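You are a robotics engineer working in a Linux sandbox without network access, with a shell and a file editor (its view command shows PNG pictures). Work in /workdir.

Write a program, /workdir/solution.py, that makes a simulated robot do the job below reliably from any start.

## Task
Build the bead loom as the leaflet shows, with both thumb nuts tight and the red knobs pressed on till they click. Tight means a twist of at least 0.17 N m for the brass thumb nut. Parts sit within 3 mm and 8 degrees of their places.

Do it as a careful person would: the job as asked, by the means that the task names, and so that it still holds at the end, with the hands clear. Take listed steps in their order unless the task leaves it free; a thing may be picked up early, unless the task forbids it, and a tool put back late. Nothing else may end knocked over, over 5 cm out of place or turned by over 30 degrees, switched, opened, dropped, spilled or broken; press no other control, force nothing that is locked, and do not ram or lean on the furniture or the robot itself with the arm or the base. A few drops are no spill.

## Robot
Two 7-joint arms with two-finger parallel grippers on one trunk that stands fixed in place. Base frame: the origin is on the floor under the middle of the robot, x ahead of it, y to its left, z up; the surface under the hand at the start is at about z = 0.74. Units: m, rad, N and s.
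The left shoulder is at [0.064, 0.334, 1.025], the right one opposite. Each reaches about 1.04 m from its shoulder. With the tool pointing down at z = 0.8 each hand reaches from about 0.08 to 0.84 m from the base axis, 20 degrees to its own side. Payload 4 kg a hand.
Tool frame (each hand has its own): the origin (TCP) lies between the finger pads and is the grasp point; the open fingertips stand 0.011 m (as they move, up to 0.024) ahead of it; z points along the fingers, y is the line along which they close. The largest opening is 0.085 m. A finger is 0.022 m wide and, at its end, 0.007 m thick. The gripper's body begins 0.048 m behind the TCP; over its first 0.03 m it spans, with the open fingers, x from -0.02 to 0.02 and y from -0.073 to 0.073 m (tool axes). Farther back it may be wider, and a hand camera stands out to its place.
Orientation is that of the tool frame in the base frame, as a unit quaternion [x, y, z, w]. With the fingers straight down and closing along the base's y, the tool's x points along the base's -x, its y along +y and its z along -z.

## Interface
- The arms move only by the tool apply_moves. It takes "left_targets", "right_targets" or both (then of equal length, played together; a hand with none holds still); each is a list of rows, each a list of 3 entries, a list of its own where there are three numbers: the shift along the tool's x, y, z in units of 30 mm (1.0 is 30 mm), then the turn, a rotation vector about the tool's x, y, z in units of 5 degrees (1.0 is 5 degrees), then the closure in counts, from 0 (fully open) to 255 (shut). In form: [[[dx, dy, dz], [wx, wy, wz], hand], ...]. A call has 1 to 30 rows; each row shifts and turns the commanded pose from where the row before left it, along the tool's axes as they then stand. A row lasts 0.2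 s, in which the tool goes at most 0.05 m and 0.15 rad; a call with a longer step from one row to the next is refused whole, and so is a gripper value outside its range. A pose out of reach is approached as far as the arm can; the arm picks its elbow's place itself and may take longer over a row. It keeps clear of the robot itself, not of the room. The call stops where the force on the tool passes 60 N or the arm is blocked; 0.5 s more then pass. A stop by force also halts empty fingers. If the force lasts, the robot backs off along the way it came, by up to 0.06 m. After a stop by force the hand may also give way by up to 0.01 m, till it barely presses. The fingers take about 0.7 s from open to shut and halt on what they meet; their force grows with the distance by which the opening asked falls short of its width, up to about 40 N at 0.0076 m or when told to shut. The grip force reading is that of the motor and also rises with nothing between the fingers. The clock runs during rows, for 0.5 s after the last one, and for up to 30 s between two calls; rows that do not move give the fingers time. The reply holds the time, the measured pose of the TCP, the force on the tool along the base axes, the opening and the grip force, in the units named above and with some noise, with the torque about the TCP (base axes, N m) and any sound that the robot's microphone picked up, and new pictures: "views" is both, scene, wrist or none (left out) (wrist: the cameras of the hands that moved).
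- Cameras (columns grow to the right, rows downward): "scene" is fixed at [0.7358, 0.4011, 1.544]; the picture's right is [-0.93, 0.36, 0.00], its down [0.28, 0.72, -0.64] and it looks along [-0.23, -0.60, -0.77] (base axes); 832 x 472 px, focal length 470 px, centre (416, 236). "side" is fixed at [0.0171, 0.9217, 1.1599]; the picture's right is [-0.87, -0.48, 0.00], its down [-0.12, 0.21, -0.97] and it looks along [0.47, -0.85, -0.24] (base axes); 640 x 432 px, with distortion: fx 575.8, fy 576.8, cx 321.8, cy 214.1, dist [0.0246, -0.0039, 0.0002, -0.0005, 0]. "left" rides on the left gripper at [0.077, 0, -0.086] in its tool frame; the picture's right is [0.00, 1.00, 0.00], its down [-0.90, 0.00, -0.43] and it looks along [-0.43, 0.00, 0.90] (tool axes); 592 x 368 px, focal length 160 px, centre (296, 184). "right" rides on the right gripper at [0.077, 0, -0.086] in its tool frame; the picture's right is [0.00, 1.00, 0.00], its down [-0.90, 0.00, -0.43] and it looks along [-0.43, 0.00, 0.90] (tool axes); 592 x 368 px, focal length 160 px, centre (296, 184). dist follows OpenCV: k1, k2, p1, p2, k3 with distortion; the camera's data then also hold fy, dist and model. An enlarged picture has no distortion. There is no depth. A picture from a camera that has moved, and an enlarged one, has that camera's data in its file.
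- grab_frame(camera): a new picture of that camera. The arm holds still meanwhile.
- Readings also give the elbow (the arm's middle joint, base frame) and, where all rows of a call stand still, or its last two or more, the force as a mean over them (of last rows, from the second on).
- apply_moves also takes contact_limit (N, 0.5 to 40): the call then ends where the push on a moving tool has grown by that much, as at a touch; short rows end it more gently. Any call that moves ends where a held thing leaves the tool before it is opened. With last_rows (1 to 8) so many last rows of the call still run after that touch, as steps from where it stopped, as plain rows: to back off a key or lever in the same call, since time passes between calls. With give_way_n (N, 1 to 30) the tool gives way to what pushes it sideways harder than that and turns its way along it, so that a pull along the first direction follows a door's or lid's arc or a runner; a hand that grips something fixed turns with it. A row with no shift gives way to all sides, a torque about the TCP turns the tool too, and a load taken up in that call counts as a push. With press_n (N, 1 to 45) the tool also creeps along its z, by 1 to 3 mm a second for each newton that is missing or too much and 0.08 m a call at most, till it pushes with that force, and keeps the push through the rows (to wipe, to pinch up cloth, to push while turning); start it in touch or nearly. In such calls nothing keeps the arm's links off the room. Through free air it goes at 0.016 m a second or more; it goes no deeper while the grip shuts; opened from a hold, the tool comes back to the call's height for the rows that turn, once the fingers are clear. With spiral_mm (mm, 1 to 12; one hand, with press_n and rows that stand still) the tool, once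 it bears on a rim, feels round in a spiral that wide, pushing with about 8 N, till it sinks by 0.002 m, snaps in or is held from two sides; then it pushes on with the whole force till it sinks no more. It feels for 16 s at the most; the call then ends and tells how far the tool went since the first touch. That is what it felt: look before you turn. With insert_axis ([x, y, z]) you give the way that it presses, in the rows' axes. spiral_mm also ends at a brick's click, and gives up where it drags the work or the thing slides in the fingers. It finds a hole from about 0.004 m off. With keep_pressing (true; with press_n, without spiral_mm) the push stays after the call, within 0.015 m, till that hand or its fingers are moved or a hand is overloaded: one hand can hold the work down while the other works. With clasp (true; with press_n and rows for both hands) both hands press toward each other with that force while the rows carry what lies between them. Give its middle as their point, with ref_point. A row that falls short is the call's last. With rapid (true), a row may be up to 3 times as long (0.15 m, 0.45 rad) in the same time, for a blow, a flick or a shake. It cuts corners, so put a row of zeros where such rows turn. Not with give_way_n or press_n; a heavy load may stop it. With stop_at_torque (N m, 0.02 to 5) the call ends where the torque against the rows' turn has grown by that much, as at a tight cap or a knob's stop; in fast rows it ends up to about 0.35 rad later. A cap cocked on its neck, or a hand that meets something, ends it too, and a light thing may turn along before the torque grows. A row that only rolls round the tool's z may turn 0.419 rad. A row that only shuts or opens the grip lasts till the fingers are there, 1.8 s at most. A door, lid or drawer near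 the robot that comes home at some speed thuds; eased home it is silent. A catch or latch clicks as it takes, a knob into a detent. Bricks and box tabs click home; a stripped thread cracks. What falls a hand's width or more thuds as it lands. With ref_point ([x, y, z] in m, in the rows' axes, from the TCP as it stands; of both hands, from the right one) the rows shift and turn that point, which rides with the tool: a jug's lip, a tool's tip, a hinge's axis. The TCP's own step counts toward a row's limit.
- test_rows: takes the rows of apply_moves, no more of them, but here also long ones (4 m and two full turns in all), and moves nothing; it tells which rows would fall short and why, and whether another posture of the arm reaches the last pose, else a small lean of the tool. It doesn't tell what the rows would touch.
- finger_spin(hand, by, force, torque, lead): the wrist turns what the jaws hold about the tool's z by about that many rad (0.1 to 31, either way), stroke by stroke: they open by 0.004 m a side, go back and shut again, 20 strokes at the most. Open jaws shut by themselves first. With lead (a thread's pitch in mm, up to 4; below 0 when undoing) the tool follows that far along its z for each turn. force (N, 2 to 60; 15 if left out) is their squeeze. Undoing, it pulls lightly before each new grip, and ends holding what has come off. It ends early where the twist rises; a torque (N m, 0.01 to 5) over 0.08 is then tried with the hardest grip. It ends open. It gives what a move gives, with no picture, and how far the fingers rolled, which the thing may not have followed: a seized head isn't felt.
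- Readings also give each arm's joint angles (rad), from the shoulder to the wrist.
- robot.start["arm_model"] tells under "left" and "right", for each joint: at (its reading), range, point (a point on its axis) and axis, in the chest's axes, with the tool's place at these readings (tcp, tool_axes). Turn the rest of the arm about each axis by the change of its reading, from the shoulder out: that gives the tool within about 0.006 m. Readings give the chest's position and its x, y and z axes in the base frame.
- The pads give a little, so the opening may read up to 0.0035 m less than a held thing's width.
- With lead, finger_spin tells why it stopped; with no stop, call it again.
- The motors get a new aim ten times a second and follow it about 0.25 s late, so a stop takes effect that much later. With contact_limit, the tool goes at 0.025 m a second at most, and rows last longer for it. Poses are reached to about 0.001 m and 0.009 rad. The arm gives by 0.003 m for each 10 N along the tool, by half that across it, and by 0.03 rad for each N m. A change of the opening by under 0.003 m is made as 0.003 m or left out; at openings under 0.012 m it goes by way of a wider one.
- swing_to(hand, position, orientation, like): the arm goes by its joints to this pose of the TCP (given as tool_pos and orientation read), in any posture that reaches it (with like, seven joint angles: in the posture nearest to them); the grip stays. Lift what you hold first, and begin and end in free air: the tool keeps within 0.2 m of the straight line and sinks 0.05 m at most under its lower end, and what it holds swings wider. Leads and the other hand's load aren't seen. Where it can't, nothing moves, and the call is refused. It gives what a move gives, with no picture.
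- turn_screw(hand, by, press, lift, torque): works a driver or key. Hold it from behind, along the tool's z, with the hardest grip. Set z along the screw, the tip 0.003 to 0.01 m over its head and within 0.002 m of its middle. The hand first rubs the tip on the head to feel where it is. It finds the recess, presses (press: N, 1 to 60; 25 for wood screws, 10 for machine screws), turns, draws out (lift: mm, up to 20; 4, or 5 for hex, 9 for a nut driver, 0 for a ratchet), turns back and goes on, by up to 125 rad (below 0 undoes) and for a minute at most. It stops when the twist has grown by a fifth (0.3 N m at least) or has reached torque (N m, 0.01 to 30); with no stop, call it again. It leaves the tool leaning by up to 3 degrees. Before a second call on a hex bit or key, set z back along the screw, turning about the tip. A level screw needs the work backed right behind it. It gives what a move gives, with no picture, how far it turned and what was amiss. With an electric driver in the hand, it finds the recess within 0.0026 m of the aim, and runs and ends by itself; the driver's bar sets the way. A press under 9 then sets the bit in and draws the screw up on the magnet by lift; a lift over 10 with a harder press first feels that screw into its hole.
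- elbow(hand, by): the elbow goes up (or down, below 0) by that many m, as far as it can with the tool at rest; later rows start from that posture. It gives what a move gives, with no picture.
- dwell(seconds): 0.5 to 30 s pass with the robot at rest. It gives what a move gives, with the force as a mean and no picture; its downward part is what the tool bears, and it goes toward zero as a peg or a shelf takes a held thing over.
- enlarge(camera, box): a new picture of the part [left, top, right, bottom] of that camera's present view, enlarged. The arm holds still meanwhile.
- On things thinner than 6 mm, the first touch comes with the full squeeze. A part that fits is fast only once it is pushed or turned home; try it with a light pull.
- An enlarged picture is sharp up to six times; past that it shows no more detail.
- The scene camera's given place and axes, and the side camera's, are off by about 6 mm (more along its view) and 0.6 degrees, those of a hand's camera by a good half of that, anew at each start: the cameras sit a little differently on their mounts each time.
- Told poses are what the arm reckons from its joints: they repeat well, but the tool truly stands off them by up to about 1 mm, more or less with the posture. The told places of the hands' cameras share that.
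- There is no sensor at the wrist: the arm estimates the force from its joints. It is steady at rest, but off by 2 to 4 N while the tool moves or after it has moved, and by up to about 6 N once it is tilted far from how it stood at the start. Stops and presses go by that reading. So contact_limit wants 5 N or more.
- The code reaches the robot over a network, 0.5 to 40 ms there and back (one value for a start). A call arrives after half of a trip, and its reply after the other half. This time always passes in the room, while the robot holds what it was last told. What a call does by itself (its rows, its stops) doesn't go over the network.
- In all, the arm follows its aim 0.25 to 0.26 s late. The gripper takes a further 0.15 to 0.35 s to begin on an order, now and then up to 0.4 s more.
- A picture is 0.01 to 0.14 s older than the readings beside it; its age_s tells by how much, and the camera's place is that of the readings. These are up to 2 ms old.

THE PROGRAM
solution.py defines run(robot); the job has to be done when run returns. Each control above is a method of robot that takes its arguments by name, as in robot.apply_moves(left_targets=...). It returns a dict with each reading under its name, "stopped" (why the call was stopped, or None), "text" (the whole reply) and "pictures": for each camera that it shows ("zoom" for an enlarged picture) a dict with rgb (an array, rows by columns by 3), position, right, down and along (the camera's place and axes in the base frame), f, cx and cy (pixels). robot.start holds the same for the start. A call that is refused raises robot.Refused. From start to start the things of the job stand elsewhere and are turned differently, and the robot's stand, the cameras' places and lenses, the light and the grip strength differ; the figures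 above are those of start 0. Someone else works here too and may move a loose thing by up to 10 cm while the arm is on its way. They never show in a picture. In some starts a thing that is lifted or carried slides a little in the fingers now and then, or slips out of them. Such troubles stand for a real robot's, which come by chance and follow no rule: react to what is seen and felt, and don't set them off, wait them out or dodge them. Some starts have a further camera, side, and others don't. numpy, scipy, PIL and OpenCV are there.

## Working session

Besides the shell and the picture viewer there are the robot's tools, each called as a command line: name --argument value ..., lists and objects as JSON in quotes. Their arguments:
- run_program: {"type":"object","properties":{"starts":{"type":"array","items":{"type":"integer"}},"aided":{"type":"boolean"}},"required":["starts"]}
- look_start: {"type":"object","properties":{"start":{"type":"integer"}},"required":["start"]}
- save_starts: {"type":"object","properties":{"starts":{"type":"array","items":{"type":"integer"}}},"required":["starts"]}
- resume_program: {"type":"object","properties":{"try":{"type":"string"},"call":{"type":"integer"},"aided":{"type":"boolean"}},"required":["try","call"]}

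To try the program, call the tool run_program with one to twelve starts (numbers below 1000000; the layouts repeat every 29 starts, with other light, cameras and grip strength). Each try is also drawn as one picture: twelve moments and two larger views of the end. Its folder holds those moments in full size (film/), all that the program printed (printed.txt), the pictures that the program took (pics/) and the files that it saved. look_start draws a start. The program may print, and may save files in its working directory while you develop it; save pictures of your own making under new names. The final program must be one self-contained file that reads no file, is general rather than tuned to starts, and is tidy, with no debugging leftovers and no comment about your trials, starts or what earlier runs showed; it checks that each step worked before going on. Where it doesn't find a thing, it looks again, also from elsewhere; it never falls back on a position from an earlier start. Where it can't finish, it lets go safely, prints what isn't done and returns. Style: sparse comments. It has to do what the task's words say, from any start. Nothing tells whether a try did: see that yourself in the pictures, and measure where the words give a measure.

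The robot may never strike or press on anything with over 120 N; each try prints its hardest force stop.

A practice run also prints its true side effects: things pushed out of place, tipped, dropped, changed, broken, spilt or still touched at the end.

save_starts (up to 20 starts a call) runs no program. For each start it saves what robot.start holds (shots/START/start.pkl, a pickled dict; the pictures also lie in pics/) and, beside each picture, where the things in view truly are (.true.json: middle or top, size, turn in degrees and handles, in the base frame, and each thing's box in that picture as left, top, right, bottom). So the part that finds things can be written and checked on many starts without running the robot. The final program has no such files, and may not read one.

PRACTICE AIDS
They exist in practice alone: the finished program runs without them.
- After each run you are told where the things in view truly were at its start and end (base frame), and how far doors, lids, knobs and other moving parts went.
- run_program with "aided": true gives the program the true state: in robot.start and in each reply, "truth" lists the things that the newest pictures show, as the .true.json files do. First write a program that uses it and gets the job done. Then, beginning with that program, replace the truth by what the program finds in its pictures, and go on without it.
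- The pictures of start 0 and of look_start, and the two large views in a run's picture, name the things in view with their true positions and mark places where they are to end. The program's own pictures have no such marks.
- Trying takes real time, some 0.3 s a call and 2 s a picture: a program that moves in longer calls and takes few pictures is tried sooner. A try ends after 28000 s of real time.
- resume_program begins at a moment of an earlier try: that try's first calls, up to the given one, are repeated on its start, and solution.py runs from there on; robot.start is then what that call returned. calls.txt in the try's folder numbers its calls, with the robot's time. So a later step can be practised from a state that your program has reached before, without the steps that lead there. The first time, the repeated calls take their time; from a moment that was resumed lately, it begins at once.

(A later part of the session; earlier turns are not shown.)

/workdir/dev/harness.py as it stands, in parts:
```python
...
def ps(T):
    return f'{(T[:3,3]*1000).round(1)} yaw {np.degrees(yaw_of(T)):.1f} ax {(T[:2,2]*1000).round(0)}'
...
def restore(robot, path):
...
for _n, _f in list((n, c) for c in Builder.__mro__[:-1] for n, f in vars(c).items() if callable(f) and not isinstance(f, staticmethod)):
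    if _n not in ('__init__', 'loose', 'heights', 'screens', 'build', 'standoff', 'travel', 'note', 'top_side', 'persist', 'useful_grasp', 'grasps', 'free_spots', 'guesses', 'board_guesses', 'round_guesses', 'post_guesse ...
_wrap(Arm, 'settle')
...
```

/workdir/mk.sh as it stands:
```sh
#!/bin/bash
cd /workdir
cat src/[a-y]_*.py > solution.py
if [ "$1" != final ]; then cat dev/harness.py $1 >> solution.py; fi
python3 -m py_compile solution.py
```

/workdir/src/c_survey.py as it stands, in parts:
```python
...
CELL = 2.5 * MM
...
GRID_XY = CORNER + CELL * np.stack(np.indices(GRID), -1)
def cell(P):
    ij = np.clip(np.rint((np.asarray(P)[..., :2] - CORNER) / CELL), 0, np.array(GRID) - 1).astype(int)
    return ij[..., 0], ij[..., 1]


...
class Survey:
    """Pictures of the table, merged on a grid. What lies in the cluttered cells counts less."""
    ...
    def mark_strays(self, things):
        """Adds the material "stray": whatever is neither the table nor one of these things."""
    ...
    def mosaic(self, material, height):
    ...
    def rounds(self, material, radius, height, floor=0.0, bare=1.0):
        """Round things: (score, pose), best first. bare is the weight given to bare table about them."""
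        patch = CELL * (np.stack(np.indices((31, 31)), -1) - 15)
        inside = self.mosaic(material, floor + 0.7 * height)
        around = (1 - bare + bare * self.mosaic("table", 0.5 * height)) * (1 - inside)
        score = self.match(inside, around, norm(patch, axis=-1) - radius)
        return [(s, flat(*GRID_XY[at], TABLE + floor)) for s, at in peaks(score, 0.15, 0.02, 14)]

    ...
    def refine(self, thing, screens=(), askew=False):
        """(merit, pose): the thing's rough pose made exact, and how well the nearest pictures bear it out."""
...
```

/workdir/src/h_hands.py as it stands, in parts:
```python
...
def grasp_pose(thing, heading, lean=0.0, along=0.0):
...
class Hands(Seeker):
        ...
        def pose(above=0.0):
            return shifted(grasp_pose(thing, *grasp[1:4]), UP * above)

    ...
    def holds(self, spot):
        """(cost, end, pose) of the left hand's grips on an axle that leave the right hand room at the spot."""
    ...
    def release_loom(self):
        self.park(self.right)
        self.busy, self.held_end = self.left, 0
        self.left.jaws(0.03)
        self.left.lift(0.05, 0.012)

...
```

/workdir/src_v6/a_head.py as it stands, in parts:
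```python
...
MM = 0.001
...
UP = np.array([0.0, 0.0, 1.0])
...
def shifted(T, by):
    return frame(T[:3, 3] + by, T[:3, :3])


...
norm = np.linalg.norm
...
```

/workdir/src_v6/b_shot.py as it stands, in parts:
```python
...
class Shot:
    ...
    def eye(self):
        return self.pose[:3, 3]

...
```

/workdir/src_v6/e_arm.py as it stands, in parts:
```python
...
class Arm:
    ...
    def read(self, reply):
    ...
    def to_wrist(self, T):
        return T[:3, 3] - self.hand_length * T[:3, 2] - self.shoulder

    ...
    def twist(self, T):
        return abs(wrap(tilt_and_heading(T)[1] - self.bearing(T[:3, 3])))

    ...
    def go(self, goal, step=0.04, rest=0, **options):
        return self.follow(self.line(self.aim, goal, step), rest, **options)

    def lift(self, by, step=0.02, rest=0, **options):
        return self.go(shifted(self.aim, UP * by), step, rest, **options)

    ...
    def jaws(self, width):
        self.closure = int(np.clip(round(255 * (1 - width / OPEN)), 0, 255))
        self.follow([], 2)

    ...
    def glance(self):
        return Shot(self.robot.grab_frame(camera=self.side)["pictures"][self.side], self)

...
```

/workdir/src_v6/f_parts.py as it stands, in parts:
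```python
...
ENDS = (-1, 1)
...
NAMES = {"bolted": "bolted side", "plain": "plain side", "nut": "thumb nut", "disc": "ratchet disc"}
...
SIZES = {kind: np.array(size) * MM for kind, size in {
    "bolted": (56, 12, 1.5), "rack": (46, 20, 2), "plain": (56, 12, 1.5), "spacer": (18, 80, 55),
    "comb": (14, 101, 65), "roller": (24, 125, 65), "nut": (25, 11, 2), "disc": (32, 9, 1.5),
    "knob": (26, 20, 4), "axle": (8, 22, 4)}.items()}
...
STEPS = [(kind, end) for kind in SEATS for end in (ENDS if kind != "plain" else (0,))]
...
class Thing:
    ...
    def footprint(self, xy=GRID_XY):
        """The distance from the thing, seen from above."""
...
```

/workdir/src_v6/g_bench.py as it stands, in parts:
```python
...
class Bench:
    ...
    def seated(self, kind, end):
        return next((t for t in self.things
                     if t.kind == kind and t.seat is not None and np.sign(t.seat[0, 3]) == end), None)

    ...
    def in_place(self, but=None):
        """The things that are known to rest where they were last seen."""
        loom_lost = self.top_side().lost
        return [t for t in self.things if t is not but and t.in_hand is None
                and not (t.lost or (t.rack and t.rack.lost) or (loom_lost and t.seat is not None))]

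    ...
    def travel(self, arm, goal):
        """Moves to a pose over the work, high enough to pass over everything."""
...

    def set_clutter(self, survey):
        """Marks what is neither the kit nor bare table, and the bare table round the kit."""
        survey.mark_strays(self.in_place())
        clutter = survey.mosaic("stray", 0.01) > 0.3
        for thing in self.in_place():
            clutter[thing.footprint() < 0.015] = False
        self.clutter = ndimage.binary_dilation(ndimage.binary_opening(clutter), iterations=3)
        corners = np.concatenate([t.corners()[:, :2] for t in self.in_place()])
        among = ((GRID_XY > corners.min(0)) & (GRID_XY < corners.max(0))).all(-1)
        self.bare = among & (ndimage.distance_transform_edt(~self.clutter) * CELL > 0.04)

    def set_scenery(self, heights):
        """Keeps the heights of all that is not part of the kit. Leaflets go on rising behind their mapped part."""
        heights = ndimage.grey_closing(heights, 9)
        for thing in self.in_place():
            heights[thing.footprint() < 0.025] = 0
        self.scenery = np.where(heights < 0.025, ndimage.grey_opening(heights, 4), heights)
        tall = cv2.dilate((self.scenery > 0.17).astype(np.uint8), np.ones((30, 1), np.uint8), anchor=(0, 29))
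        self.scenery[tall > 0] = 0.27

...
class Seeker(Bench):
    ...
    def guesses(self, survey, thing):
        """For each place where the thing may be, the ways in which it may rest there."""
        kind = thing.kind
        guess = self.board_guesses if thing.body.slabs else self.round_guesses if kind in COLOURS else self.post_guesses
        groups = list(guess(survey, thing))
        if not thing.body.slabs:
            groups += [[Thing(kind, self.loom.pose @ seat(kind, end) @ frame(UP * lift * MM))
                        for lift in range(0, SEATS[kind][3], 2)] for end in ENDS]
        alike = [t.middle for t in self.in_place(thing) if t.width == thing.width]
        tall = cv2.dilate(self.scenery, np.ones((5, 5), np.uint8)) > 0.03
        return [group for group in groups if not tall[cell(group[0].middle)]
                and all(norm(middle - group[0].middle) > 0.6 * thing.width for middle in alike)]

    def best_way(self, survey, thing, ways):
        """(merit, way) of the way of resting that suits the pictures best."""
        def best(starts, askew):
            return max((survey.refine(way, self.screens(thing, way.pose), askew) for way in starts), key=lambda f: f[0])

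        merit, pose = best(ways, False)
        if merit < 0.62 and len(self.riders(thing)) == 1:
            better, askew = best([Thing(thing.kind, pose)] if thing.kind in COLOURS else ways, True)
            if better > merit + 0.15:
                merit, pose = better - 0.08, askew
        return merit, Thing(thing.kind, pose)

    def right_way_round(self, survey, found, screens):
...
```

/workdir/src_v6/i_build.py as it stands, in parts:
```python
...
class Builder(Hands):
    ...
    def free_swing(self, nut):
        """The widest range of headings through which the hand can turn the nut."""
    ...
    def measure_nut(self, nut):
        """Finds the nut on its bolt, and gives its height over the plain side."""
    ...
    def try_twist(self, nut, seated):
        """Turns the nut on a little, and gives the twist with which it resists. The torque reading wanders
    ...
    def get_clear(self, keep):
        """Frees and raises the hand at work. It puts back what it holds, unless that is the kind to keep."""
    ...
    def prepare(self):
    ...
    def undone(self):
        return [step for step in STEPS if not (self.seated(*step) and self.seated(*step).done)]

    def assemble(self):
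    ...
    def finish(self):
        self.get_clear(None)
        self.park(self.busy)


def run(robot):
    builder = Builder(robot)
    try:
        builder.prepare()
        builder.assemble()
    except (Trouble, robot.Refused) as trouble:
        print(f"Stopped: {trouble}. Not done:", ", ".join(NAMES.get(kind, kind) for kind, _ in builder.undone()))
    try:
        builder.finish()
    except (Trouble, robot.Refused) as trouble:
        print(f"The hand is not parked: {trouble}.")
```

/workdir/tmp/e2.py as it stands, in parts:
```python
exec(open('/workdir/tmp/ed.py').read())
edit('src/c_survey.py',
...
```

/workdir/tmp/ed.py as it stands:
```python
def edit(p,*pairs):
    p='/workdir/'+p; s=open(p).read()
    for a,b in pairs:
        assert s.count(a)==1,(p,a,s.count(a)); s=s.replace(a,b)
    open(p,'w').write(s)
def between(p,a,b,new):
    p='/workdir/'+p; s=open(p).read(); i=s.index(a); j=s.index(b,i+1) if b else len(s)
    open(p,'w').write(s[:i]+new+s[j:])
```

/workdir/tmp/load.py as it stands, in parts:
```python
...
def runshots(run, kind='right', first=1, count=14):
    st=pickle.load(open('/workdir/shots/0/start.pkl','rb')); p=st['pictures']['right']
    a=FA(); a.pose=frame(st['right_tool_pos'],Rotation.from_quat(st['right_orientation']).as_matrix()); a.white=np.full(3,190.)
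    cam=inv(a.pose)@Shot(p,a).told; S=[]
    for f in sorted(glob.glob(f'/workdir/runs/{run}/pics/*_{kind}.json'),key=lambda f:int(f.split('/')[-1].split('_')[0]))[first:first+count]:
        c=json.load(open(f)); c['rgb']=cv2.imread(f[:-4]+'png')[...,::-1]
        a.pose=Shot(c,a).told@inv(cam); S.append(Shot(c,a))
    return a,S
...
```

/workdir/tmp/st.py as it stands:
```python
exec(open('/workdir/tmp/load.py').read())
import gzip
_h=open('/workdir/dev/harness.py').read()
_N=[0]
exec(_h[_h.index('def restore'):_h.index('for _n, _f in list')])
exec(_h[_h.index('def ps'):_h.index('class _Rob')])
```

```bash
cd /workdir && cat > tmp/e3.py <<'E'
exec(open('/workdir/tmp/ed.py').read())
edit('src/g_bench.py',
('''        alike = [t.middle for t in self.in_place(thing) if t.width == thing.width]
        tall = cv2.dilate(self.scenery, np.ones((5, 5), np.uint8)) > 0.03
        return [group for group in groups if not tall[cell(group[0].middle)]
                and all(norm(middle - group[0].middle) > 0.6 * thing.width for middle in alike)]
''','''        return [group for group in groups if self.vacant(thing, group[0].middle)]

    def vacant(self, thing, spot):
        """Whether neither tall scenery nor the thing's twin is known to be there."""
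        twins = [t.middle for t in self.in_place(thing) if t.width == thing.width]
        tall = cv2.dilate(self.scenery, np.ones((5, 5), np.uint8))[cell(spot)] > 0.03
        return not tall and all(norm(middle - spot) > 0.6 * thing.width for middle in twins)
'''),
('''        return merit, Thing(thing.kind, pose)
''','''        way = Thing(thing.kind, pose)
        return merit * self.vacant(thing, way.middle), way
'''))
edit('dev/harness.py',("'guesses', ","'guesses', 'vacant', "))
E
python3 tmp/e3.py
cat > dev/r.py <<'E'
_CASES = [('046_start125/state_0278_find', 13)]
def main(robot):
    c, n = min(_CASES, key=lambda c: norm(restore(robot, f'/workdir/runs/{c[0]}.pkl').right.at - robot.start['right_tool_pos']))
    b = restore(robot, f'/workdir/runs/{c}.pkl'); STEPS[n:] = []
    b.get_clear(None)
    b.assemble()
    b.finish()
E
./mk.sh dev/r.py; ls runs/046_start125 | grep state_027
```

```text
state_0278_find.pkl
state_0278_put_on.pkl
state_0278_step.pkl
```

resume_program --try "046_start125" --call 278

```text
start 125: the program ran to its end; ended at 722 s after 194 calls; force stops 0; side effects: none; picture: runs/047_start125/film.png
truly, at the start (base frame, m): bolted loom side middle [0.504, -0.264, 0.801], turned 174.0 degrees; plain loom side middle [0.698, -0.185, 0.746], turned 89.0 degrees; oak spacer tube middle [0.674, 0.052, 0.8], turned -61.0 degrees; spring comb middle [0.623, 0.024, 0.8], turned -61.0 degrees; warp roller middle [0.573, -0.004, 0.812], turned -61.0 degrees; black ratchet disc middle [0.717, 0.121, 0.744], turned -2.0 degrees; oak spacer tube middle [0.723, -0.376, 0.8], turned -82.0 degrees; spring comb middle [0.666, -0.385, 0.8], turned -82.0 degrees; warp roller middle [0.609, -0.393, 0.812], turned -82.0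 degrees; black ratchet disc middle [0.855, -0.479, 0.744], turned -85.0 degrees; brass thumb nut middle [0.398, -0.064, 0.745], turned 44.0 degrees; red roller knob middle [0.553, -0.129, 0.75], turned 92.0 degrees; brass thumb nut middle [0.504, -0.393, 0.745], turned -8.0 degrees; red roller knob middle [0.615, -0.138, 0.75], turned 130.0 degrees; teal cord reel middle [0.487, 0.42, 0.757], turned -90.0 degrees; short divider middle [0.612, 0.417, 0.76], turned 0.0 degrees
truly, at the end (base frame, m): bolted loom side middle [0.507, -0.264, 0.801], turned 174.0 degrees; plain loom side middle [0.508, -0.265, 0.838], turned 174.0 degrees; oak spacer tube middle [0.471, -0.249, 0.792], turned -61.0 degrees; spring comb middle [0.432, -0.271, 0.792], turned -59.0 degrees; warp roller middle [0.399, -0.248, 0.804], turned -111.0 degrees; black ratchet disc middle [0.717, 0.121, 0.744], turned -2.0 degrees; oak spacer tube middle [0.546, -0.257, 0.792], turned -78.0 degrees; spring comb middle [0.579, -0.286, 0.792], turned -91.0 degrees; warp roller middle [0.616, -0.27, 0.804], turned -71.0 degrees; black ratchet disc middle [0.855, -0.479, 0.744], turned -85.0 degrees; brass thumb nut middle [0.398, -0.064, 0.745], turned 44.0 degrees; red roller knob middle [0.553, -0.129, 0.75], turned 92.0 degrees; brass thumb nut middle [0.504, -0.393, 0.745], turned -8.0 degrees; red roller knob middle [0.615, -0.138, 0.75], turned 130.0 degrees; oak parts rack middle [0.666, -0.385, 0.758], turned -82.0 degrees; silver ribbed spacer middle [0.6, -0.536, 0.748], turned -81.0 degrees
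RuntimeError: abort
real 526 s; ['340:find:the thumb nut was not found', '410:find:the thumb nut was not found', '472:find:the thumb nut was not found']
```

```bash
cd /workdir && grep -v " fit " runs/047_start125/log.txt | cut -c1-120 | sed -n '1,62p'; cat > tmp/n125b.py <<'E'
exec(open('/workdir/tmp/st.py').read())
a,S=runshots('047_start125',first=0)
print(len(S),[s.eye.round(2) for s in S[:2]])
b=restore(None,'/workdir/runs/046_start125/state_0278_find.pkl'); a.white=b.right.white; a.mount=b.right.mount
sv=Survey(S,b.clutter)
for s,p in sv.rounds('brass',.0125,.011,0,.4): print(round(s,2),ps(p),b.clutter[cell(p[:3,3])],round(sv.refine(Thing('nut',p))[0],2))
print(b.clutter[cell((.398,-.064))], b.scenery[cell((.398,-.064))])
im=np.dstack([b.clutter*120,sv.mosaic('brass',.0077)*255,np.clip(b.scenery*3000,0,255)]).astype(np.uint8)
cv2.imwrite('tmp/o.png',cv2.resize(im[::-1,::-1],None,fx=2,fy=2))
E
python3 tmp/n125b.py
```

```text
[278] get_clear None
[279] find nut[ 806. -589.  746.] 0
[279]  look_around .. 0.17
[287]   truth
[287]  identify  nut[ 806. -589.  746.]
[287]   leads  nut[ 806. -589.  746.]
[287]     -> (0,nut[ 788. -785.  753.][ 0.96  0.29 -0.  ])
[287]     -> (0.08277,nut[ 792. -835.  753.][ 0.68  0.73 -0.  ])
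[287]     -> (0,nut[ 795. -701.  753.][ 0.05  1.   -0.  ])
[287]     -> (0.05873,nut[ 942. -536.  753.][-0.5   0.87  0.  ])
[287]     -> (0.06261,nut[ 923. -535.  753.][0.97 0.26 0.  ])
[287]     -> (0,nut[ 544. -256.  850.])
[287]     -> (0,nut[ 469. -248.  850.])
[287]   -> False
[287]  scan 0
[316]  identify  nut[ 806. -589.  746.]
[316]   leads  nut[ 806. -589.  746.]
[316]     -> (0.234,nut[ 799. -860.  753.][-1.    0.03 -0.  ])
[316]     -> (0.2544,nut[ 944. -572.  754.][ 0.04  1.   -0.  ])
[316]     -> (0.4011,nut[1065. -184.  753.][-0.87  0.5   0.  ])
[316]     -> (0,nut[809.  -6. 752.][ 0.01  1.   -0.  ])
[316]     -> (0.159,nut[808. -37. 753.][ 0.49  0.87 -0.  ])
[316]     -> (0.2573,nut[ 939. -575.  754.][-0.24  0.97 -0.  ])
[316]     -> (0,nut[ 806. -196.  753.][0.24 0.97 0.  ])
[316]     -> (0,nut[ 801. -759.  753.][0.01 1.   0.  ])
[316]     -> (0.1589,nut[ 549. -248.  851.])
[316]     -> (0.1936,nut[ 460. -245.  852.])
[316]   look_around .. 0.11
[324]    truth
[324]    -> (0.07792,nut[ 934. -572.  753.][0.69 0.73 0.  ])
[324]   look_around .. 0.11
[332]    truth
[332]    -> (0.09617,nut[ 936. -570.  755.][ 0.03  1.   -0.  ])
[332]   look_around .. 0.11
[340]    truth
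[340]    -> (0.0439,nut[1056. -183.  753.][-0.69  0.72 -0.  ])
[340]   -> False
[340]  !!! Trouble the thumb nut was not found
[340] take_in the thumb nut was not found
[340] get_clear nut
[341] find nut[ 806. -589.  746.] 0
[341]  look_around .. 0.17
[349]   truth
[349]  identify  nut[ 806. -589.  746.]
[349]   leads  nut[ 806. -589.  746.]
[349]     -> (0.1075,nut[ 787. -768.  752.][0.97 0.23 0.  ])
[349]     -> (0.07661,nut[ 791. -841.  746.][-0.  0. -1.])
[349]     -> (0.1422,nut[ 793. -693.  754.][-0.87  0.5  -0.  ])
[349]     -> (0,nut[ 544. -256.  850.])
[349]     -> (0,nut[ 469. -248.  850.])
[349]   look_around .. 0.11
[357]    truth
[357]    -> (0.1303,nut[ 788. -695.  753.][0.51 0.86 0.  ])
[357]   -> False
[357]  scan 0
[386]  identify  nut[ 806. -589.  746.]
[386]   leads  nut[ 806. -589.  746.]
[386]     -> (0.3683,nut[ 802. -865.  753.][0.01 1.   0.  ])
[386]     -> (0.4055,nut[1066. -184.  753.][-0.86  0.5   0.  ])
[386]     -> (0.2439,nut[ 944. -577.  753.][ 0.5   0.87 -0.  ])
[386]     -> (0,nut[810.  -6. 752.][ 0.01  1.   -0.  ])
[386]     -> (0,nut[ 806. -196.  753.][0.23 0.97 0.  ])
14 [array([ 0.45, -0.65,  1.12]), array([ 0.57, -0.58,  1.12])]
0.75 [ 505.  -392.5  740. ] yaw 0.0 ax [0. 0.] False 0.79
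0.52 [ 805. -590.  740.] yaw 0.0 ax [0. 0.] False 0.27
0.49 [ 805.  -767.5  740. ] yaw 0.0 ax [0. 0.] False 0.23
0.47 [ 800.  -397.5  740. ] yaw 0.0 ax [0. 0.] False 0.32
0.44 [ 952.5 -582.5  740. ] yaw 0.0 ax [0. 0.] False 0.17
0.44 [1067.5 -182.5  740. ] yaw 0.0 ax [0. 0.] False 0.38
0.43 [ 800. -345.  740.] yaw 0.0 ax [0. 0.] False 0.3
0.42 [815. -15. 740.] yaw 0.0 ax [0. 0.] False 0.16
0.4 [812.5 -35.  740. ] yaw 0.0 ax [0. 0.] False 0.28
0.39 [812.5 -55.  740. ] yaw 0.0 ax [0. 0.] False 0.12
0.38 [ 800. -325.  740.] yaw 0.0 ax [0. 0.] False 0.25
0.37 [ 805.  -852.5  740. ] yaw 0.0 ax [0. 0.] False 0.28
0.36 [ 810. -185.  740.] yaw 0.0 ax [0. 0.] False 0.33
0.35 [ 797.5 -377.5  740. ] yaw 0.0 ax [0. 0.] False 0.31
True 0.0149002075
```

View /workdir/tmp/o.png

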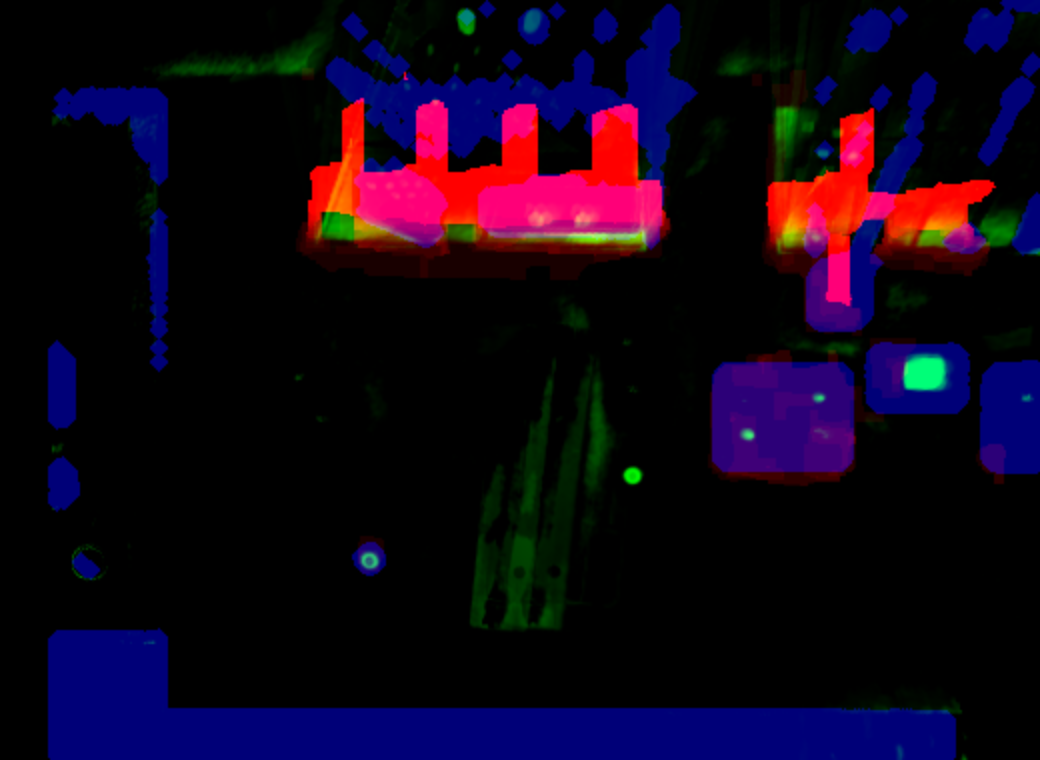

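```bash
cd /workdir && cat > tmp/e4.py <<'E'
exec(open('/workdir/tmp/ed.py').read())
between('src/g_bench.py','    def set_clutter','    def set_scenery','''    def set_clutter(self, survey):
        """Marks the bare table round the kit, and as clutter all else that is too large to be a small part."""
        survey.mark_strays(self.in_place())
        strays = ndimage.binary_opening(survey.mosaic("stray", 0.01) > 0.3)
        for thing in self.in_place():
            strays[thing.footprint() < 0.015] = False
        corners = np.concatenate([t.corners()[:, :2] for t in self.in_place()])
        among = ((GRID_XY > corners.min(0)) & (GRID_XY < corners.max(0))).all(-1)
        self.bare = among & (ndimage.distance_transform_edt(~ndimage.binary_opening(strays)) * CELL > 0.047)
        large = ndimage.binary_opening(strays, np.ones((17, 17))) | (self.scenery > 0.03)
        self.clutter = ndimage.binary_dilation(large, iterations=3)

''')
edit('src/g_bench.py',('strays = ndimage.binary_opening(survey.mosaic("stray", 0.01) > 0.3)','strays = survey.mosaic("stray", 0.01) > 0.3'))
edit('dev/r.py',('    b.get_clear(None)\n','''    b.clutter = ndimage.binary_dilation(ndimage.binary_opening(ndimage.binary_erosion(b.clutter, iterations=3), np.ones((17, 17))) | (b.scenery > 0.03), iterations=3)
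    b.get_clear(None)\n'''))
E
python3 tmp/e4.py; ./mk.sh dev/r.py
```

```text
(no output)
```

resume_program --try "046_start125" --call 278

```text
start 125: the program ran to its end; ended at 1581 s after 714 calls; force stops 0; side effects: none; picture: runs/048_start125/film.png
truly, at the start (base frame, m): bolted loom side middle [0.504, -0.264, 0.801], turned 174.0 degrees; plain loom side middle [0.698, -0.185, 0.746], turned 89.0 degrees; oak spacer tube middle [0.674, 0.052, 0.8], turned -61.0 degrees; spring comb middle [0.623, 0.024, 0.8], turned -61.0 degrees; warp roller middle [0.573, -0.004, 0.812], turned -61.0 degrees; black ratchet disc middle [0.717, 0.121, 0.744], turned -2.0 degrees; oak spacer tube middle [0.723, -0.376, 0.8], turned -82.0 degrees; spring comb middle [0.666, -0.385, 0.8], turned -82.0 degrees; warp roller middle [0.609, -0.393, 0.812], turned -82.0 degrees; black ratchet disc middle [0.855, -0.479, 0.744], turned -85.0 degrees; brass thumb nut middle [0.398, -0.064, 0.745], turned 44.0 degrees; red roller knob middle [0.553, -0.129, 0.75], turned 92.0 degrees; brass thumb nut middle [0.504, -0.393, 0.745], turned -8.0 degrees; red roller knob middle [0.615, -0.138, 0.75], turned 130.0 degrees; teal cord reel middle [0.487, 0.42, 0.757], turned -90.0 degrees; short divider middle [0.612, 0.417, 0.76], turned 0.0 degrees
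truly, at the end (base frame, m): bolted loom side middle [0.508, -0.263, 0.801], turned 173.0 degrees; plain loom side middle [0.508, -0.263, 0.838], turned 173.0 degrees; oak spacer tube middle [0.472, -0.247, 0.792], turned -63.0 degrees; spring comb middle [0.433, -0.268, 0.792], turned -61.0 degrees; warp roller middle [0.4, -0.245, 0.804], turned -111.0 degrees; black ratchet disc middle [0.617, -0.272, 0.848], turned -5.0 degrees; oak spacer tube middle [0.547, -0.257, 0.792], turned -80.0 degrees; spring comb middle [0.579, -0.287, 0.792], turned -93.0 degrees; warp roller middle [0.617, -0.272, 0.804], turned -79.0 degrees; black ratchet disc middle [0.4, -0.245, 0.848], turned -137.0 degrees; brass thumb nut middle [0.472, -0.247, 0.849], turned -37.0 degrees; red roller knob middle [0.4, -0.245, 0.864], turned 93.0 degrees; brass thumb nut middle [0.547, -0.256, 0.849], turned -32.0 degrees; red roller knob middle [0.617, -0.272, 0.864], turned 128.0 degrees; white pot lid middle [0.397, 0.445, 0.745], turned -90.0 degrees; teal cord reel middle [0.487, 0.42, 0.757], turned -90.0 degrees
real 1497 s; ['338:inspect:the thumb nut is not where it was', '556:line_up:the thumb nut slipped out of the fingers']
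```

```bash
cd /workdir && python3 tmp/brief.py 048_start125; grep -E "^\[(32[4-9]|3[3-9][0-9])\]" runs/048_start125/log.txt | awk '!/ {4,}fit nut/ || /^\[(33[5-9]|35[6-9]|3[6-9].)\]/' | cut -c1-150 | head -70; ls runs/048_start125 | grep -E "c33[4-9]"; grep -A22 "step knob -1" runs/046_start116/log.txt | tail -12 | cut -c1-330
```

```text
048_start125  | 332 nut -1: ! Lost thumb nut  | 355 nut -1: held tw.13 tw.17 tw.17 tw.3  | 539 nut 1: ! Slipped thumb nut  | 578 nut 1: ferry ferry held tw.13 tw.17 tw.18 tw.33   | 869 disc 1: ferry  | 917 knob -1: snap  | 956 knob 1: snap
[324]  identify  nut[ 806. -589.  746.]
[324]   leads  nut[ 806. -589.  746.]
[324]     -> (0.7588,nut[398. -63. 746.])
[324]     -> (0.3388,nut[ 803. -865.  753.][0.01 1.   0.  ])
[324]     -> (0.4019,nut[1065. -184.  753.][0.97 0.25 0.  ])
[324]     -> (0.2334,nut[ 945. -591.  753.][ 0.05  1.   -0.  ])
[324]     -> (0,nut[809.  -6. 753.][-0.01  1.   -0.  ])
[324]     -> (0.2829,nut[ 814. -873.  753.][ 0.04  1.   -0.  ])
[324]     -> (0.13,nut[808. -30. 753.][ 0.71  0.71 -0.  ])
[324]     -> (0.3906,nut[ 803. -188.  754.][-0.97  0.25 -0.  ])
[324]     -> (0.323,nut[ 817. -830.  753.][ 0.28  0.96 -0.  ])
[324]     -> (0.2074,nut[ 941. -579.  753.][-0.69  0.72 -0.  ])
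[324]     -> (0,nut[ 797. -757.  754.][ 0.76  0.65 -0.  ])
[324]     -> (0.4655,nut[1073. -267.  745.][ 0.  0. -1.])
[324]     -> (0.2146,nut[1013.   47.  753.][-0.18  0.98  0.  ])
[324]     -> (0.1317,nut[ 554. -252.  855.])
[324]     -> (0.1285,nut[ 481. -245.  851.])
[324]   look_around .. 0.11
[332]    truth
[332]    -> (0.7771,nut[399. -64. 746.])
[332]   right_way_round  nut[399. -64. 746.] 
[332]    -> nut[399. -64. 746.]
[332]   -> True
[332] step nut -1
[332]  put_on nut -1
[332]   fetch nut
[332]    pick right nut[ 504. -392.  746.] (2.229,6.109,0,0,0.014,0.025)
[334]     inspect nut[ 504. -392.  746.] 10
[335]      fit nut #411 share 0.68 n 79 [ 504.1 -392.2  740.2] yaw -0.3 ax [0. 0.] d [-0.09  0.06 -0.06] [-0.  0. -5.]
[337]     inspect nut[ 504. -392.  746.] 3
[338]      fit nut #412 share 0.07 n 85 [ 507.5 -388.9  740.2] yaw -0.3 ax [0. 0.] d [0.04 0.08 0.01] [0. 0. 0.]
[338]      !!! Lost the thumb nut is not where it was
[338] take_in the thumb nut is not where it 
[338] get_clear nut
[339] find nut[ 504. -392.  746.] 0
[339]  look_around .. 0.17
[347]   truth
[347]  identify  nut[ 504. -392.  746.]
[347]   leads  nut[ 504. -392.  746.]
[347]     -> (0.7591,nut[ 457. -411.  746.][ 0.  0. -1.])
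[347]     -> (0.05832,nut[ 557. -341.  753.][0.68 0.73 0.  ])
[347]     -> (0.1269,nut[ 537. -253.  850.])
[347]     -> (0.1168,nut[ 465. -255.  854.])
[347]   look_around .. 0.11
[355]    truth
[355]    -> (0.7837,nut[ 457. -411.  745.][-0. -0. -1.])
[355]   right_way_round  nut[ 457. -411.  745.][-0. -0. -1.] 
[355]    -> nut[ 457. -411.  745.]
[355]   -> True
[355] step nut -1
[355]  put_on nut -1
[355]   fetch nut
[355]    pick right nut[ 457. -411.  745.] (2.229,6.109,0,0,0.014,0.025)
[357]     inspect nut[ 457. -411.  745.] 10
[358]      fit nut #474 share 0.75 n 79 [ 456.5 -411.1  739.8] yaw 0.5 ax [ 0. -0.] d [ 0.03  0.06 -0.07] [0. 0. 9.]
[360]     inspect nut[ 457. -411.  745.] 3
[361]      fit nut #475 share 0.91 n 85 [ 456.1 -411.3  739.9] yaw 0.5 ax [ 0. -0.] d [-0.19  0.01  0.09] [-0.  0.  0.]
[362]     settle [ 456.1 -411.3  765.5] yaw -10.0 ax [0. 0.] .. 0.0006
[363]      miss [[0.32, 0.03, -0.49]] rot [-4. -4.  2.] F [ 0.9 -0.1  1.1]
[365]     in_hand [ 0.4  0.  26.2] yaw -10.6 ax [-4. -0.] w 0.0248
[365]   placing [-38. -12. 104.] yaw 0.0 ax [0. 0.]
[365]    -> [-38. -12. 104.] yaw -175.0 ax [0. 0.]
[365]   line_up [-38. -12. 104.] yaw -175.0 ax [0. 0.]
[366]    measure_held
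[367]     fit nut #476 share 0.98 n 52 [ 496.4 -245.7  896.7] yaw -1.3 ax [-1. -7.] d [ 0.03  0.17 -0.23] [-0.  0.  0.]
[367]     fit nut #477 share 0.96 n 53 [ 496.  -245.6  896.1] yaw -1.3 ax [-1. -7.] d [ 0.27 -0.16  0.42] [-0.  0.  0.]
[367]     in_hand [ 0.4  0.1 25.2] yaw -10.6 ax [-4. -0.] w 0.0248
[367]    measure_loom -0.038
[369]     fit plain #478 share 0.77 n 232 [ 507.9 -264.8  832. ] yaw 174.0 ax [ 0. -0.] d [-0.36  0.12 -0.29] [-0. -0.  2.]
[371]    sight nut [-38. -12. 104.] yaw -175.0 ax [0. 0.]
dbg_411_nut_c335.jpg
dbg_412_nut_c338.jpg
[804]   placing [-109.   -5.  115.] yaw 0.0 ax [0. 0.]
[804]    -> [-109.   -5.  115.] yaw 70.0 ax [0. 0.]
[804]   line_up [-109.   -5.  115.] yaw 70.0 ax [0. 0.]
[805]    measure_held
[806]     fit knob #179 share 1.00 n 51 [ 306.6 -122.9  895.2] yaw 45.1 ax [-0. -0.] d [-0.14 -0.05  0.06] [ 0. -0.  0.]
[806]     fit knob #180 share 1.00 n 51 [ 306.6 -122.9  895.3] yaw 45.1 ax [-0. -0.] d [-0.08 -0.22  0.15] [ 0. -0.  0.]
[806]     in_hand [-0.3  0.2 28. ] yaw -70.6 ax [2. 0.] w 0.0252
[806]    measure_loom -0.109
[807]     fit plain #181 share 0.88 n 139 [ 453.5 -184.7  831.7] yaw -25.2 ax [-0.  0.] d [-0.21  0.32 -0.06] [ 0. -0. -0.]
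[809]    sight knob [-109.   -5.  115.] yaw 70.0 ax [0. 0.]
[810]     fit x #182 share 0.66 n 83 [ 352.7 -142.2  739.8] yaw -25.2 ax [ 0. -0.] d [-0.07  0.03  0.  ] [ 0.  0. -0.]
[810]     -> [ 352.7 -142.2  854.8] yaw 44.8 ax [ 0. -0.]
```

```bash
cd /workdir && grep -E "^\[8(1[1-9]|2[0-1])\]" runs/046_start116/log.txt | cut -c1-420; grep -h "spiral" runs/046_start12[25]/log.txt | cut -c1-420; grep -E "^\[2(5[3-9]|6[0-9]|7[0-8])\]" runs/046_start125/log.txt | cut -c1-200 | head -30
```

```text
[811]    measure_held
[812]     fit knob #183 share 0.96 n 52 [ 352.4 -141.7  890.4] yaw 45.1 ax [-1. -1.] d [0.08 0.03 0.12] [ 0. -0.  0.]
[812]     fit knob #184 share 0.96 n 52 [ 352.5 -141.7  890.5] yaw 45.1 ax [-1. -1.] d [ 0.04  0.14 -0.07] [ 0. -0. -0.]
[812]     in_hand [-0.3  0.4 28.1] yaw -70.6 ax [2. 0.] w 0.0252
[812]    settle [ 353.2 -142.   897.9] yaw -25.9 ax [ 1. -1.] ..
[813]     miss [[0.05, -0.26, 0.01]] rot [-1.  1. -5.] F [-0.2  2.1  1.8]
[813]    -> [ 352.7 -142.2  854.8] yaw 44.8 ax [ 0. -0.]
[813]   slide_home [ 352.7 -142.2  854.8] yaw 44.8 ax [ 0. -0.]
[816]      > apply_moves {'press_n': 10, 'spiral_mm': 3} ['the right tool went since the first touch: [-0.0004, -0.0005, -0.0108]', 'heard: snap', 'stopped in row 3 (right hand): it sank and bears again, or is held from two sides; the commanded pose is now the measured one'] t 1220.2 [0.3543, -0.1413, 0.882] F [-0.6, -0.8, 2.8] T [0.04, -0.29, -0.1] w 0.0252
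[818]    -> True
[818]   let_go right
[821]   -> knob[ 353. -143.  865.]
[821] step knob 1
[821]  put_on knob 1
[821]   fetch knob
[821]    ferry knob[810.  91. 750.] 
[821]     find knob[810.  91. 750.]
[821]      look_around .. 0.17
[79]      > apply_moves {'press_n': 10, 'spiral_mm': 3} ['the right tool went since the first touch: [0.0, -0.0004, -0.0579]'] t 157.0 [0.5549, -0.2597, 0.8612] F [0.2, -1.9, 1.1] T [0.2, -0.04, 0.05] w 0.0172
[273]      > apply_moves {'press_n': 10, 'spiral_mm': 3} ['the right tool went since the first touch: [-0.0007, 0.0025, -0.0004]'] t 443.6 [0.5632, -0.2976, 0.8527] F [-2.1, -2.4, 7.9] T [-0.03, -0.06, -0.1] w 0.056
[273]      > apply_moves {'press_n': 10, 'spiral_mm': 3} ['the right tool went since the first touch: [0.0028, -0.0019, -0.0084]', 'stopped in row 3 (right hand): it sank and bears again, or is held from two sides; the commanded pose is now the measured one'] t 433.0 [0.5079, -0.2648, 0.8526] F [0.5, -1.0, 2.2] T [0.09, 0.08, 0.11] w 0.0562
[253]     fit plain #91 share 0.80 n 253 [ 493.8 -378.   894.8] yaw 173.8 ax [1. 1.] d [ 0.   -0.09 -0.43] [ 1.  0. -1.]
[253]     fit plain #92 share 0.86 n 251 [ 494.5 -378.1  895.2] yaw 173.8 ax [ 0. -1.] d [-0.49 -0.05  0.28] [-1.  0. -0.]
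[253]     in_hand [ 0.7  0.3 20.6] yaw -179.8 ax [-2.  1.] w 0.0562
[253]    measure_loom 0
[255]     fit bolted #93 share 0.96 n 139 [ 505.4 -263.6  740.3] yaw 173.8 ax [-0. -0.] d [-0.17 -0.04  0.04] [-0.  0.  0.]
[255]    sight plain [ 0.  0. 92.] yaw 0.0 ax [0. 0.]
[257]     fit x #94 share 0.81 n 278 [ 505.7 -263.4  740.3] yaw 174.0 ax [-0.  0.] d [0.01 0.24 0.  ] [0. 0. 4.]
[257]     -> [ 505.7 -263.4  832.3] yaw 174.0 ax [-0.  0.]
[258]    measure_held
[259]     fit plain #95 share 0.85 n 250 [ 505.9 -262.8  891.1] yaw 174.2 ax [2. 1.] d [0.   0.1  0.55] [-0.  0.  1.]
[259]     fit plain #96 share 0.86 n 251 [ 505.8 -262.7  891.1] yaw 174.2 ax [2. 1.] d [-0.28  0.09 -0.06] [0. 0. 0.]
[259]     in_hand [ 0.6  0.  20.7] yaw -179.8 ax [-2.  1.] w 0.0562
[259]    settle [ 505.1 -263.3  891. ] yaw -5.7 ax [-2. -0.] ..
[267]     miss [[0.24, -0.4, 0.65], [0.29, 0.05, 0.31]] rot [ 1. -2. -2.] F [-1.1 -0.7 -0.4]
[267]    -> [ 505.7 -263.4  832.3] yaw 174.0 ax [-0.  0.]
[267]   slide_home [ 505.7 -263.4  832.3] yaw 174.0 ax [-0.  0.]
[273]      > apply_moves {'press_n': 10, 'spiral_mm': 3} ['the right tool went since the first touch: [0.0028, -0.0019, -0.0084]', 'stopped in row 3 (right hand): it sank and bears again, or is held f
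[275]    -> True
[275]   let_go right
[278]   -> plain[ 505. -264.  838.]
[278] find nut[ 806. -589.  746.] 0
[278]  look_around .. 0.17
```

```bash
cd /workdir && awk 'length>120 {print FILENAME": "FNR": "$0}' src/*.py
```

```text
src/h_hands.py: 45:                 strain = 5 * abs(lean) + 80 * abs(along) + 0.15 * arm.twist(T) ** 2 + 20 * abs(T[:, 1] @ thing.pose[:, 2])
src/h_hands.py: 139:         free = (self.bare & (room > thing.width / 2 + 0.012) & (away > 0.33) & (away < self.right.reach - 0.04))[::8, ::8]
src/h_hands.py: 241:                 apart, aside = norm(P[P[:, 2] > 0.06, :2], axis=1).min(), (arm.shoulder + arm.to_wrist(T) - spot) @ leftward
```

```bash
cd /workdir && cat > tmp/e5.py <<'E'
exec(open('/workdir/tmp/ed.py').read())
edit('src/h_hands.py',
('''                strain = 5 * abs(lean) + 80 * abs(along) + 0.15 * arm.twist(T) ** 2 + 20 * abs(T[:, 1] @ thing.pose[:, 2])
''','''                skew = abs(T[:, 1] @ thing.pose[:, 2])
                strain = 5 * abs(lean) + 80 * abs(along) + 0.15 * arm.twist(T) ** 2 + 20 * skew
'''),
('''        free = (self.bare & (room > thing.width / 2 + 0.012) & (away > 0.33) & (away < self.right.reach - 0.04))[::8, ::8]
''','''        near = (away > 0.33) & (away < self.right.reach - 0.04)
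        free = (self.bare & near & (room > thing.width / 2 + 0.012))[::8, ::8]
'''),
('''                apart, aside = norm(P[P[:, 2] > 0.06, :2], axis=1).min(), (arm.shoulder + arm.to_wrist(T) - spot) @ leftward
''','''                apart = norm(P[P[:, 2] > 0.06, :2], axis=1).min()
                aside = (arm.shoulder + arm.to_wrist(T) - spot) @ leftward
'''))
edit('src/g_bench.py',
('''        """Whether neither tall scenery nor the thing's twin is known to be there."""''','''        """Whether the spot is in reach, and taken neither by tall scenery nor by the thing's twin."""'''),
('''        return not tall and all(''','''        return spot[0] < 1 and not tall and all('''))
between('src/i_build.py','def run(robot):',None,'''def run(robot):
    builder = Builder(robot)
    try:
        builder.prepare()
        builder.assemble()
        twists = " and ".join(f"{max(builder.seated('nut', end).twists):.2f}" for end in ENDS)
        print(f"The loom is built. The nuts took {twists} N m, and both knobs clicked.")
    except Exception as trouble:
        print(f"Stopped: {trouble}. Not done:", ", ".join(NAMES.get(kind, kind) for kind, _ in builder.undone()))
    try:
        builder.finish()
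    except (Trouble, robot.Refused) as trouble:
        print(f"The hand is not parked: {trouble}.")
''')
E
python3 tmp/e5.py
cat > dev/n.py <<'E'
_CASES = ['046_start116/state_*_step', '046_start123/state_*_step']
def main(robot):
    c = min(_CASES, key=lambda c: norm(restore(robot, f'/workdir/runs/{c}.pkl').right.at - robot.start['right_tool_pos']))
    b = restore(robot, f'/workdir/runs/{c}.pkl'); arm = b.right
    b.get_clear(None)
    def yaw(nut):
        arm.glance()
        T = robot.truth
        n = min((t for t in T if 'nut' in t['name']), key=lambda t: norm(nut.middle - t['centre']))
        l = next(t for t in T if 'plain' in t['name'])
        return n['yaw'] - l['yaw'], l['yaw']
    for end in ENDS:
        nut = b.seated('nut', end)
        SIZES['axle'] = np.array((26, 32, 16)) * MM
        keep = list(b.things); b.things = [t for t in keep if t.kind not in ('knob', 'disc')]
        hp = hand_points
        _, e, T = min(b.holds(nut.middle), key=lambda h: h[0])
        b.left.closure = 100; b.travel(b.left, shifted(T, UP * .05)); b.left.go(T, .004, contact_limit=12); b.left.jaws(0); b.held_end = e
        b.things = keep
        last, first = b.free_swing(nut); h = first
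        b.travel(arm, shifted(grasp_pose(nut, h), UP * .025)); arm.jaws(nut.width + .01)
        b.measure_nut(nut); out = [yaw(nut)]
        arm.go(shifted(grasp_pose(nut, h), UP * MM), .006, rest=1)
        for i in range(7):
            out += [round(float(b.try_twist(nut, True)), 2), yaw(nut)]
        print(end, *out)
        arm.lift(.04); b.release_loom()
E
./mk.sh dev/n.py; ls runs/046_start116 runs/046_start123 | grep _step.pkl | grep state_08
```

```text
state_0821_step.pkl
state_0893_step.pkl
state_0831_step.pkl
state_0872_step.pkl
```

resume_program --try "046_start116" --call 893 --aided true

```text
start 116: the program ran to its end; ended at 1480 s after 91 calls; force stops 0; side effects: none; picture: runs/049_start116/film.png
truly, at the start (base frame, m): bolted loom side middle [0.448, -0.181, 0.801], turned -22.0 degrees; plain loom side middle [0.693, -0.151, 0.746], turned -87.0 degrees; oak spacer tube middle [0.607, -0.013, 0.8], turned -80.0 degrees; spring comb middle [0.55, -0.023, 0.8], turned -80.0 degrees; warp roller middle [0.493, -0.033, 0.812], turned -80.0 degrees; black ratchet disc middle [0.685, 0.111, 0.744], turned -73.0 degrees; oak spacer tube middle [0.632, -0.416, 0.8], turned -94.0 degrees; spring comb middle [0.574, -0.412, 0.8], turned -94.0 degrees; warp roller middle [0.516, -0.408, 0.812], turned -94.0 degrees; black ratchet disc middle [0.615, -0.209, 0.744], turned -19.0 degrees; brass thumb nut middle [0.368, 0.098, 0.745], turned 139.0 degrees; red roller knob middle [0.809, 0.093, 0.75], turned 109.0 degrees; brass thumb nut middle [0.615, -0.34, 0.745], turned 101.0 degrees; red roller knob middle [0.509, -0.332, 0.75], turned -153.0 degrees; gold barrel bead middle [0.554, -0.536, 0.749], turned -110.0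 degrees; silver ribbed spacer middle [0.6, -0.536, 0.748], turned -81.0 degrees
truly, at the end (base frame, m): bolted loom side middle [0.455, -0.186, 0.801], turned -28.0 degrees; plain loom side middle [0.454, -0.186, 0.838], turned -28.0 degrees; oak spacer tube middle [0.415, -0.179, 0.792], turned -86.0 degrees; spring comb middle [0.527, -0.208, 0.792], turned -86.0 degrees; warp roller middle [0.549, -0.241, 0.804], turned -153.0 degrees; black ratchet disc middle [0.355, -0.14, 0.848], turned -67.0 degrees; oak spacer tube middle [0.483, -0.214, 0.792], turned -93.0 degrees; spring comb middle [0.396, -0.139, 0.792], turned -129.0 degrees; warp roller middle [0.356, -0.14, 0.804], turned -94.0 degrees; black ratchet disc middle [0.549, -0.241, 0.848], turned -28.0 degrees; brass thumb nut middle [0.416, -0.179, 0.849], turned 108.0 degrees; red roller knob middle [0.549, -0.241, 0.864], turned 112.0 degrees; brass thumb nut middle [0.483, -0.214, 0.849], turned 75.0 degrees; red roller knob middle [0.356, -0.14, 0.864], turned -102.0 degrees; oak parts rack middle [0.55, -0.023, 0.758], turned -80.0 degrees; gold barrel bead middle [0.554, -0.536, 0.749], turned -110.0 degrees
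-1 (136.0, -25.0) 0.21 (136.0, -27.0) 0.43 (136.0, -28.0) 0.25 (136.0, -29.0) 0.26 (135.0, -28.0) 0.16 (136.0, -28.0) 0.13 (135.0, -27.0) 0.38 (136.0, -27.0)
1 (104.0, -27.0) 0.54 (103.0, -28.0) 0.33 (102.0, -27.0) 0.15 (103.0, -28.0) 0.12 (103.0, -27.0) 0.07 (103.0, -27.0) 0.33 (102.0, -27.0) 0.29 (103.0, -28.0)
real 1785 s; []
```

resume_program --try "046_start123" --call 872 --aided true

```text
start 123: the program ran to its end; ended at 1334 s after 1 calls; force stops 0; side effects: none; picture: runs/050_start123/film.png
truly, at the start (base frame, m): bolted loom side middle [0.462, -0.214, 0.801], turned -51.0 degrees; plain loom side middle [0.673, -0.167, 0.746], turned 97.0 degrees; oak spacer tube middle [0.705, 0.036, 0.8], turned -93.0 degrees; spring comb middle [0.647, 0.039, 0.8], turned -93.0 degrees; warp roller middle [0.589, 0.042, 0.812], turned -93.0 degrees; black ratchet disc middle [0.433, -0.035, 0.744], turned -38.0 degrees; oak spacer tube middle [0.688, -0.373, 0.8], turned -89.0 degrees; spring comb middle [0.63, -0.374, 0.8], turned -89.0 degrees; warp roller middle [0.572, -0.375, 0.812], turned -89.0 degrees; black ratchet disc middle [0.814, -0.427, 0.744], turned -147.0 degrees; brass thumb nut middle [0.818, 0.161, 0.745], turned 159.0 degrees; red roller knob middle [0.459, 0.089, 0.75], turned -58.0 degrees; brass thumb nut middle [0.422, -0.435, 0.745], turned 177.0 degrees; red roller knob middle [0.674, -0.44, 0.75], turned 81.0 degrees; silver ribbed spacer middle [0.554, -0.58, 0.748], turned -73.0 degrees; gold barrel bead middle [0.554, -0.536, 0.749], turned -110.0 degrees
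truly, at the end (base frame, m): bolted loom side middle [0.46, -0.216, 0.801], turned -54.0 degrees; plain loom side middle [0.459, -0.216, 0.838], turned -54.0 degrees; oak spacer tube middle [0.472, -0.254, 0.792], turned -95.0 degrees; spring comb middle [0.514, -0.268, 0.792], turned -109.0 degrees; warp roller middle [0.52, -0.308, 0.804], turned -43.0 degrees; black ratchet disc middle [0.392, -0.13, 0.848], turned -39.0 degrees; oak spacer tube middle [0.428, -0.192, 0.792], turned -91.0 degrees; spring comb middle [0.428, -0.148, 0.792], turned -16.0 degrees; warp roller middle [0.392, -0.13, 0.804], turned -86.0 degrees; black ratchet disc middle [0.52, -0.307, 0.848], turned -144.0 degrees; brass thumb nut middle [0.472, -0.254, 0.849], turned 164.0 degrees; red roller knob middle [0.392, -0.13, 0.864], turned -60.0 degrees; brass thumb nut middle [0.428, -0.192, 0.849], turned 158.0 degrees; red roller knob middle [0.52, -0.308, 0.864], turned 110.0 degrees; oak parts rack middle [0.63, -0.374, 0.758], turned -89.0 degrees; gold barrel bead middle [0.554, -0.536, 0.749], turned -110.0 degrees
ValueError: min() iterable argument is empty
real 1500 s; []
```

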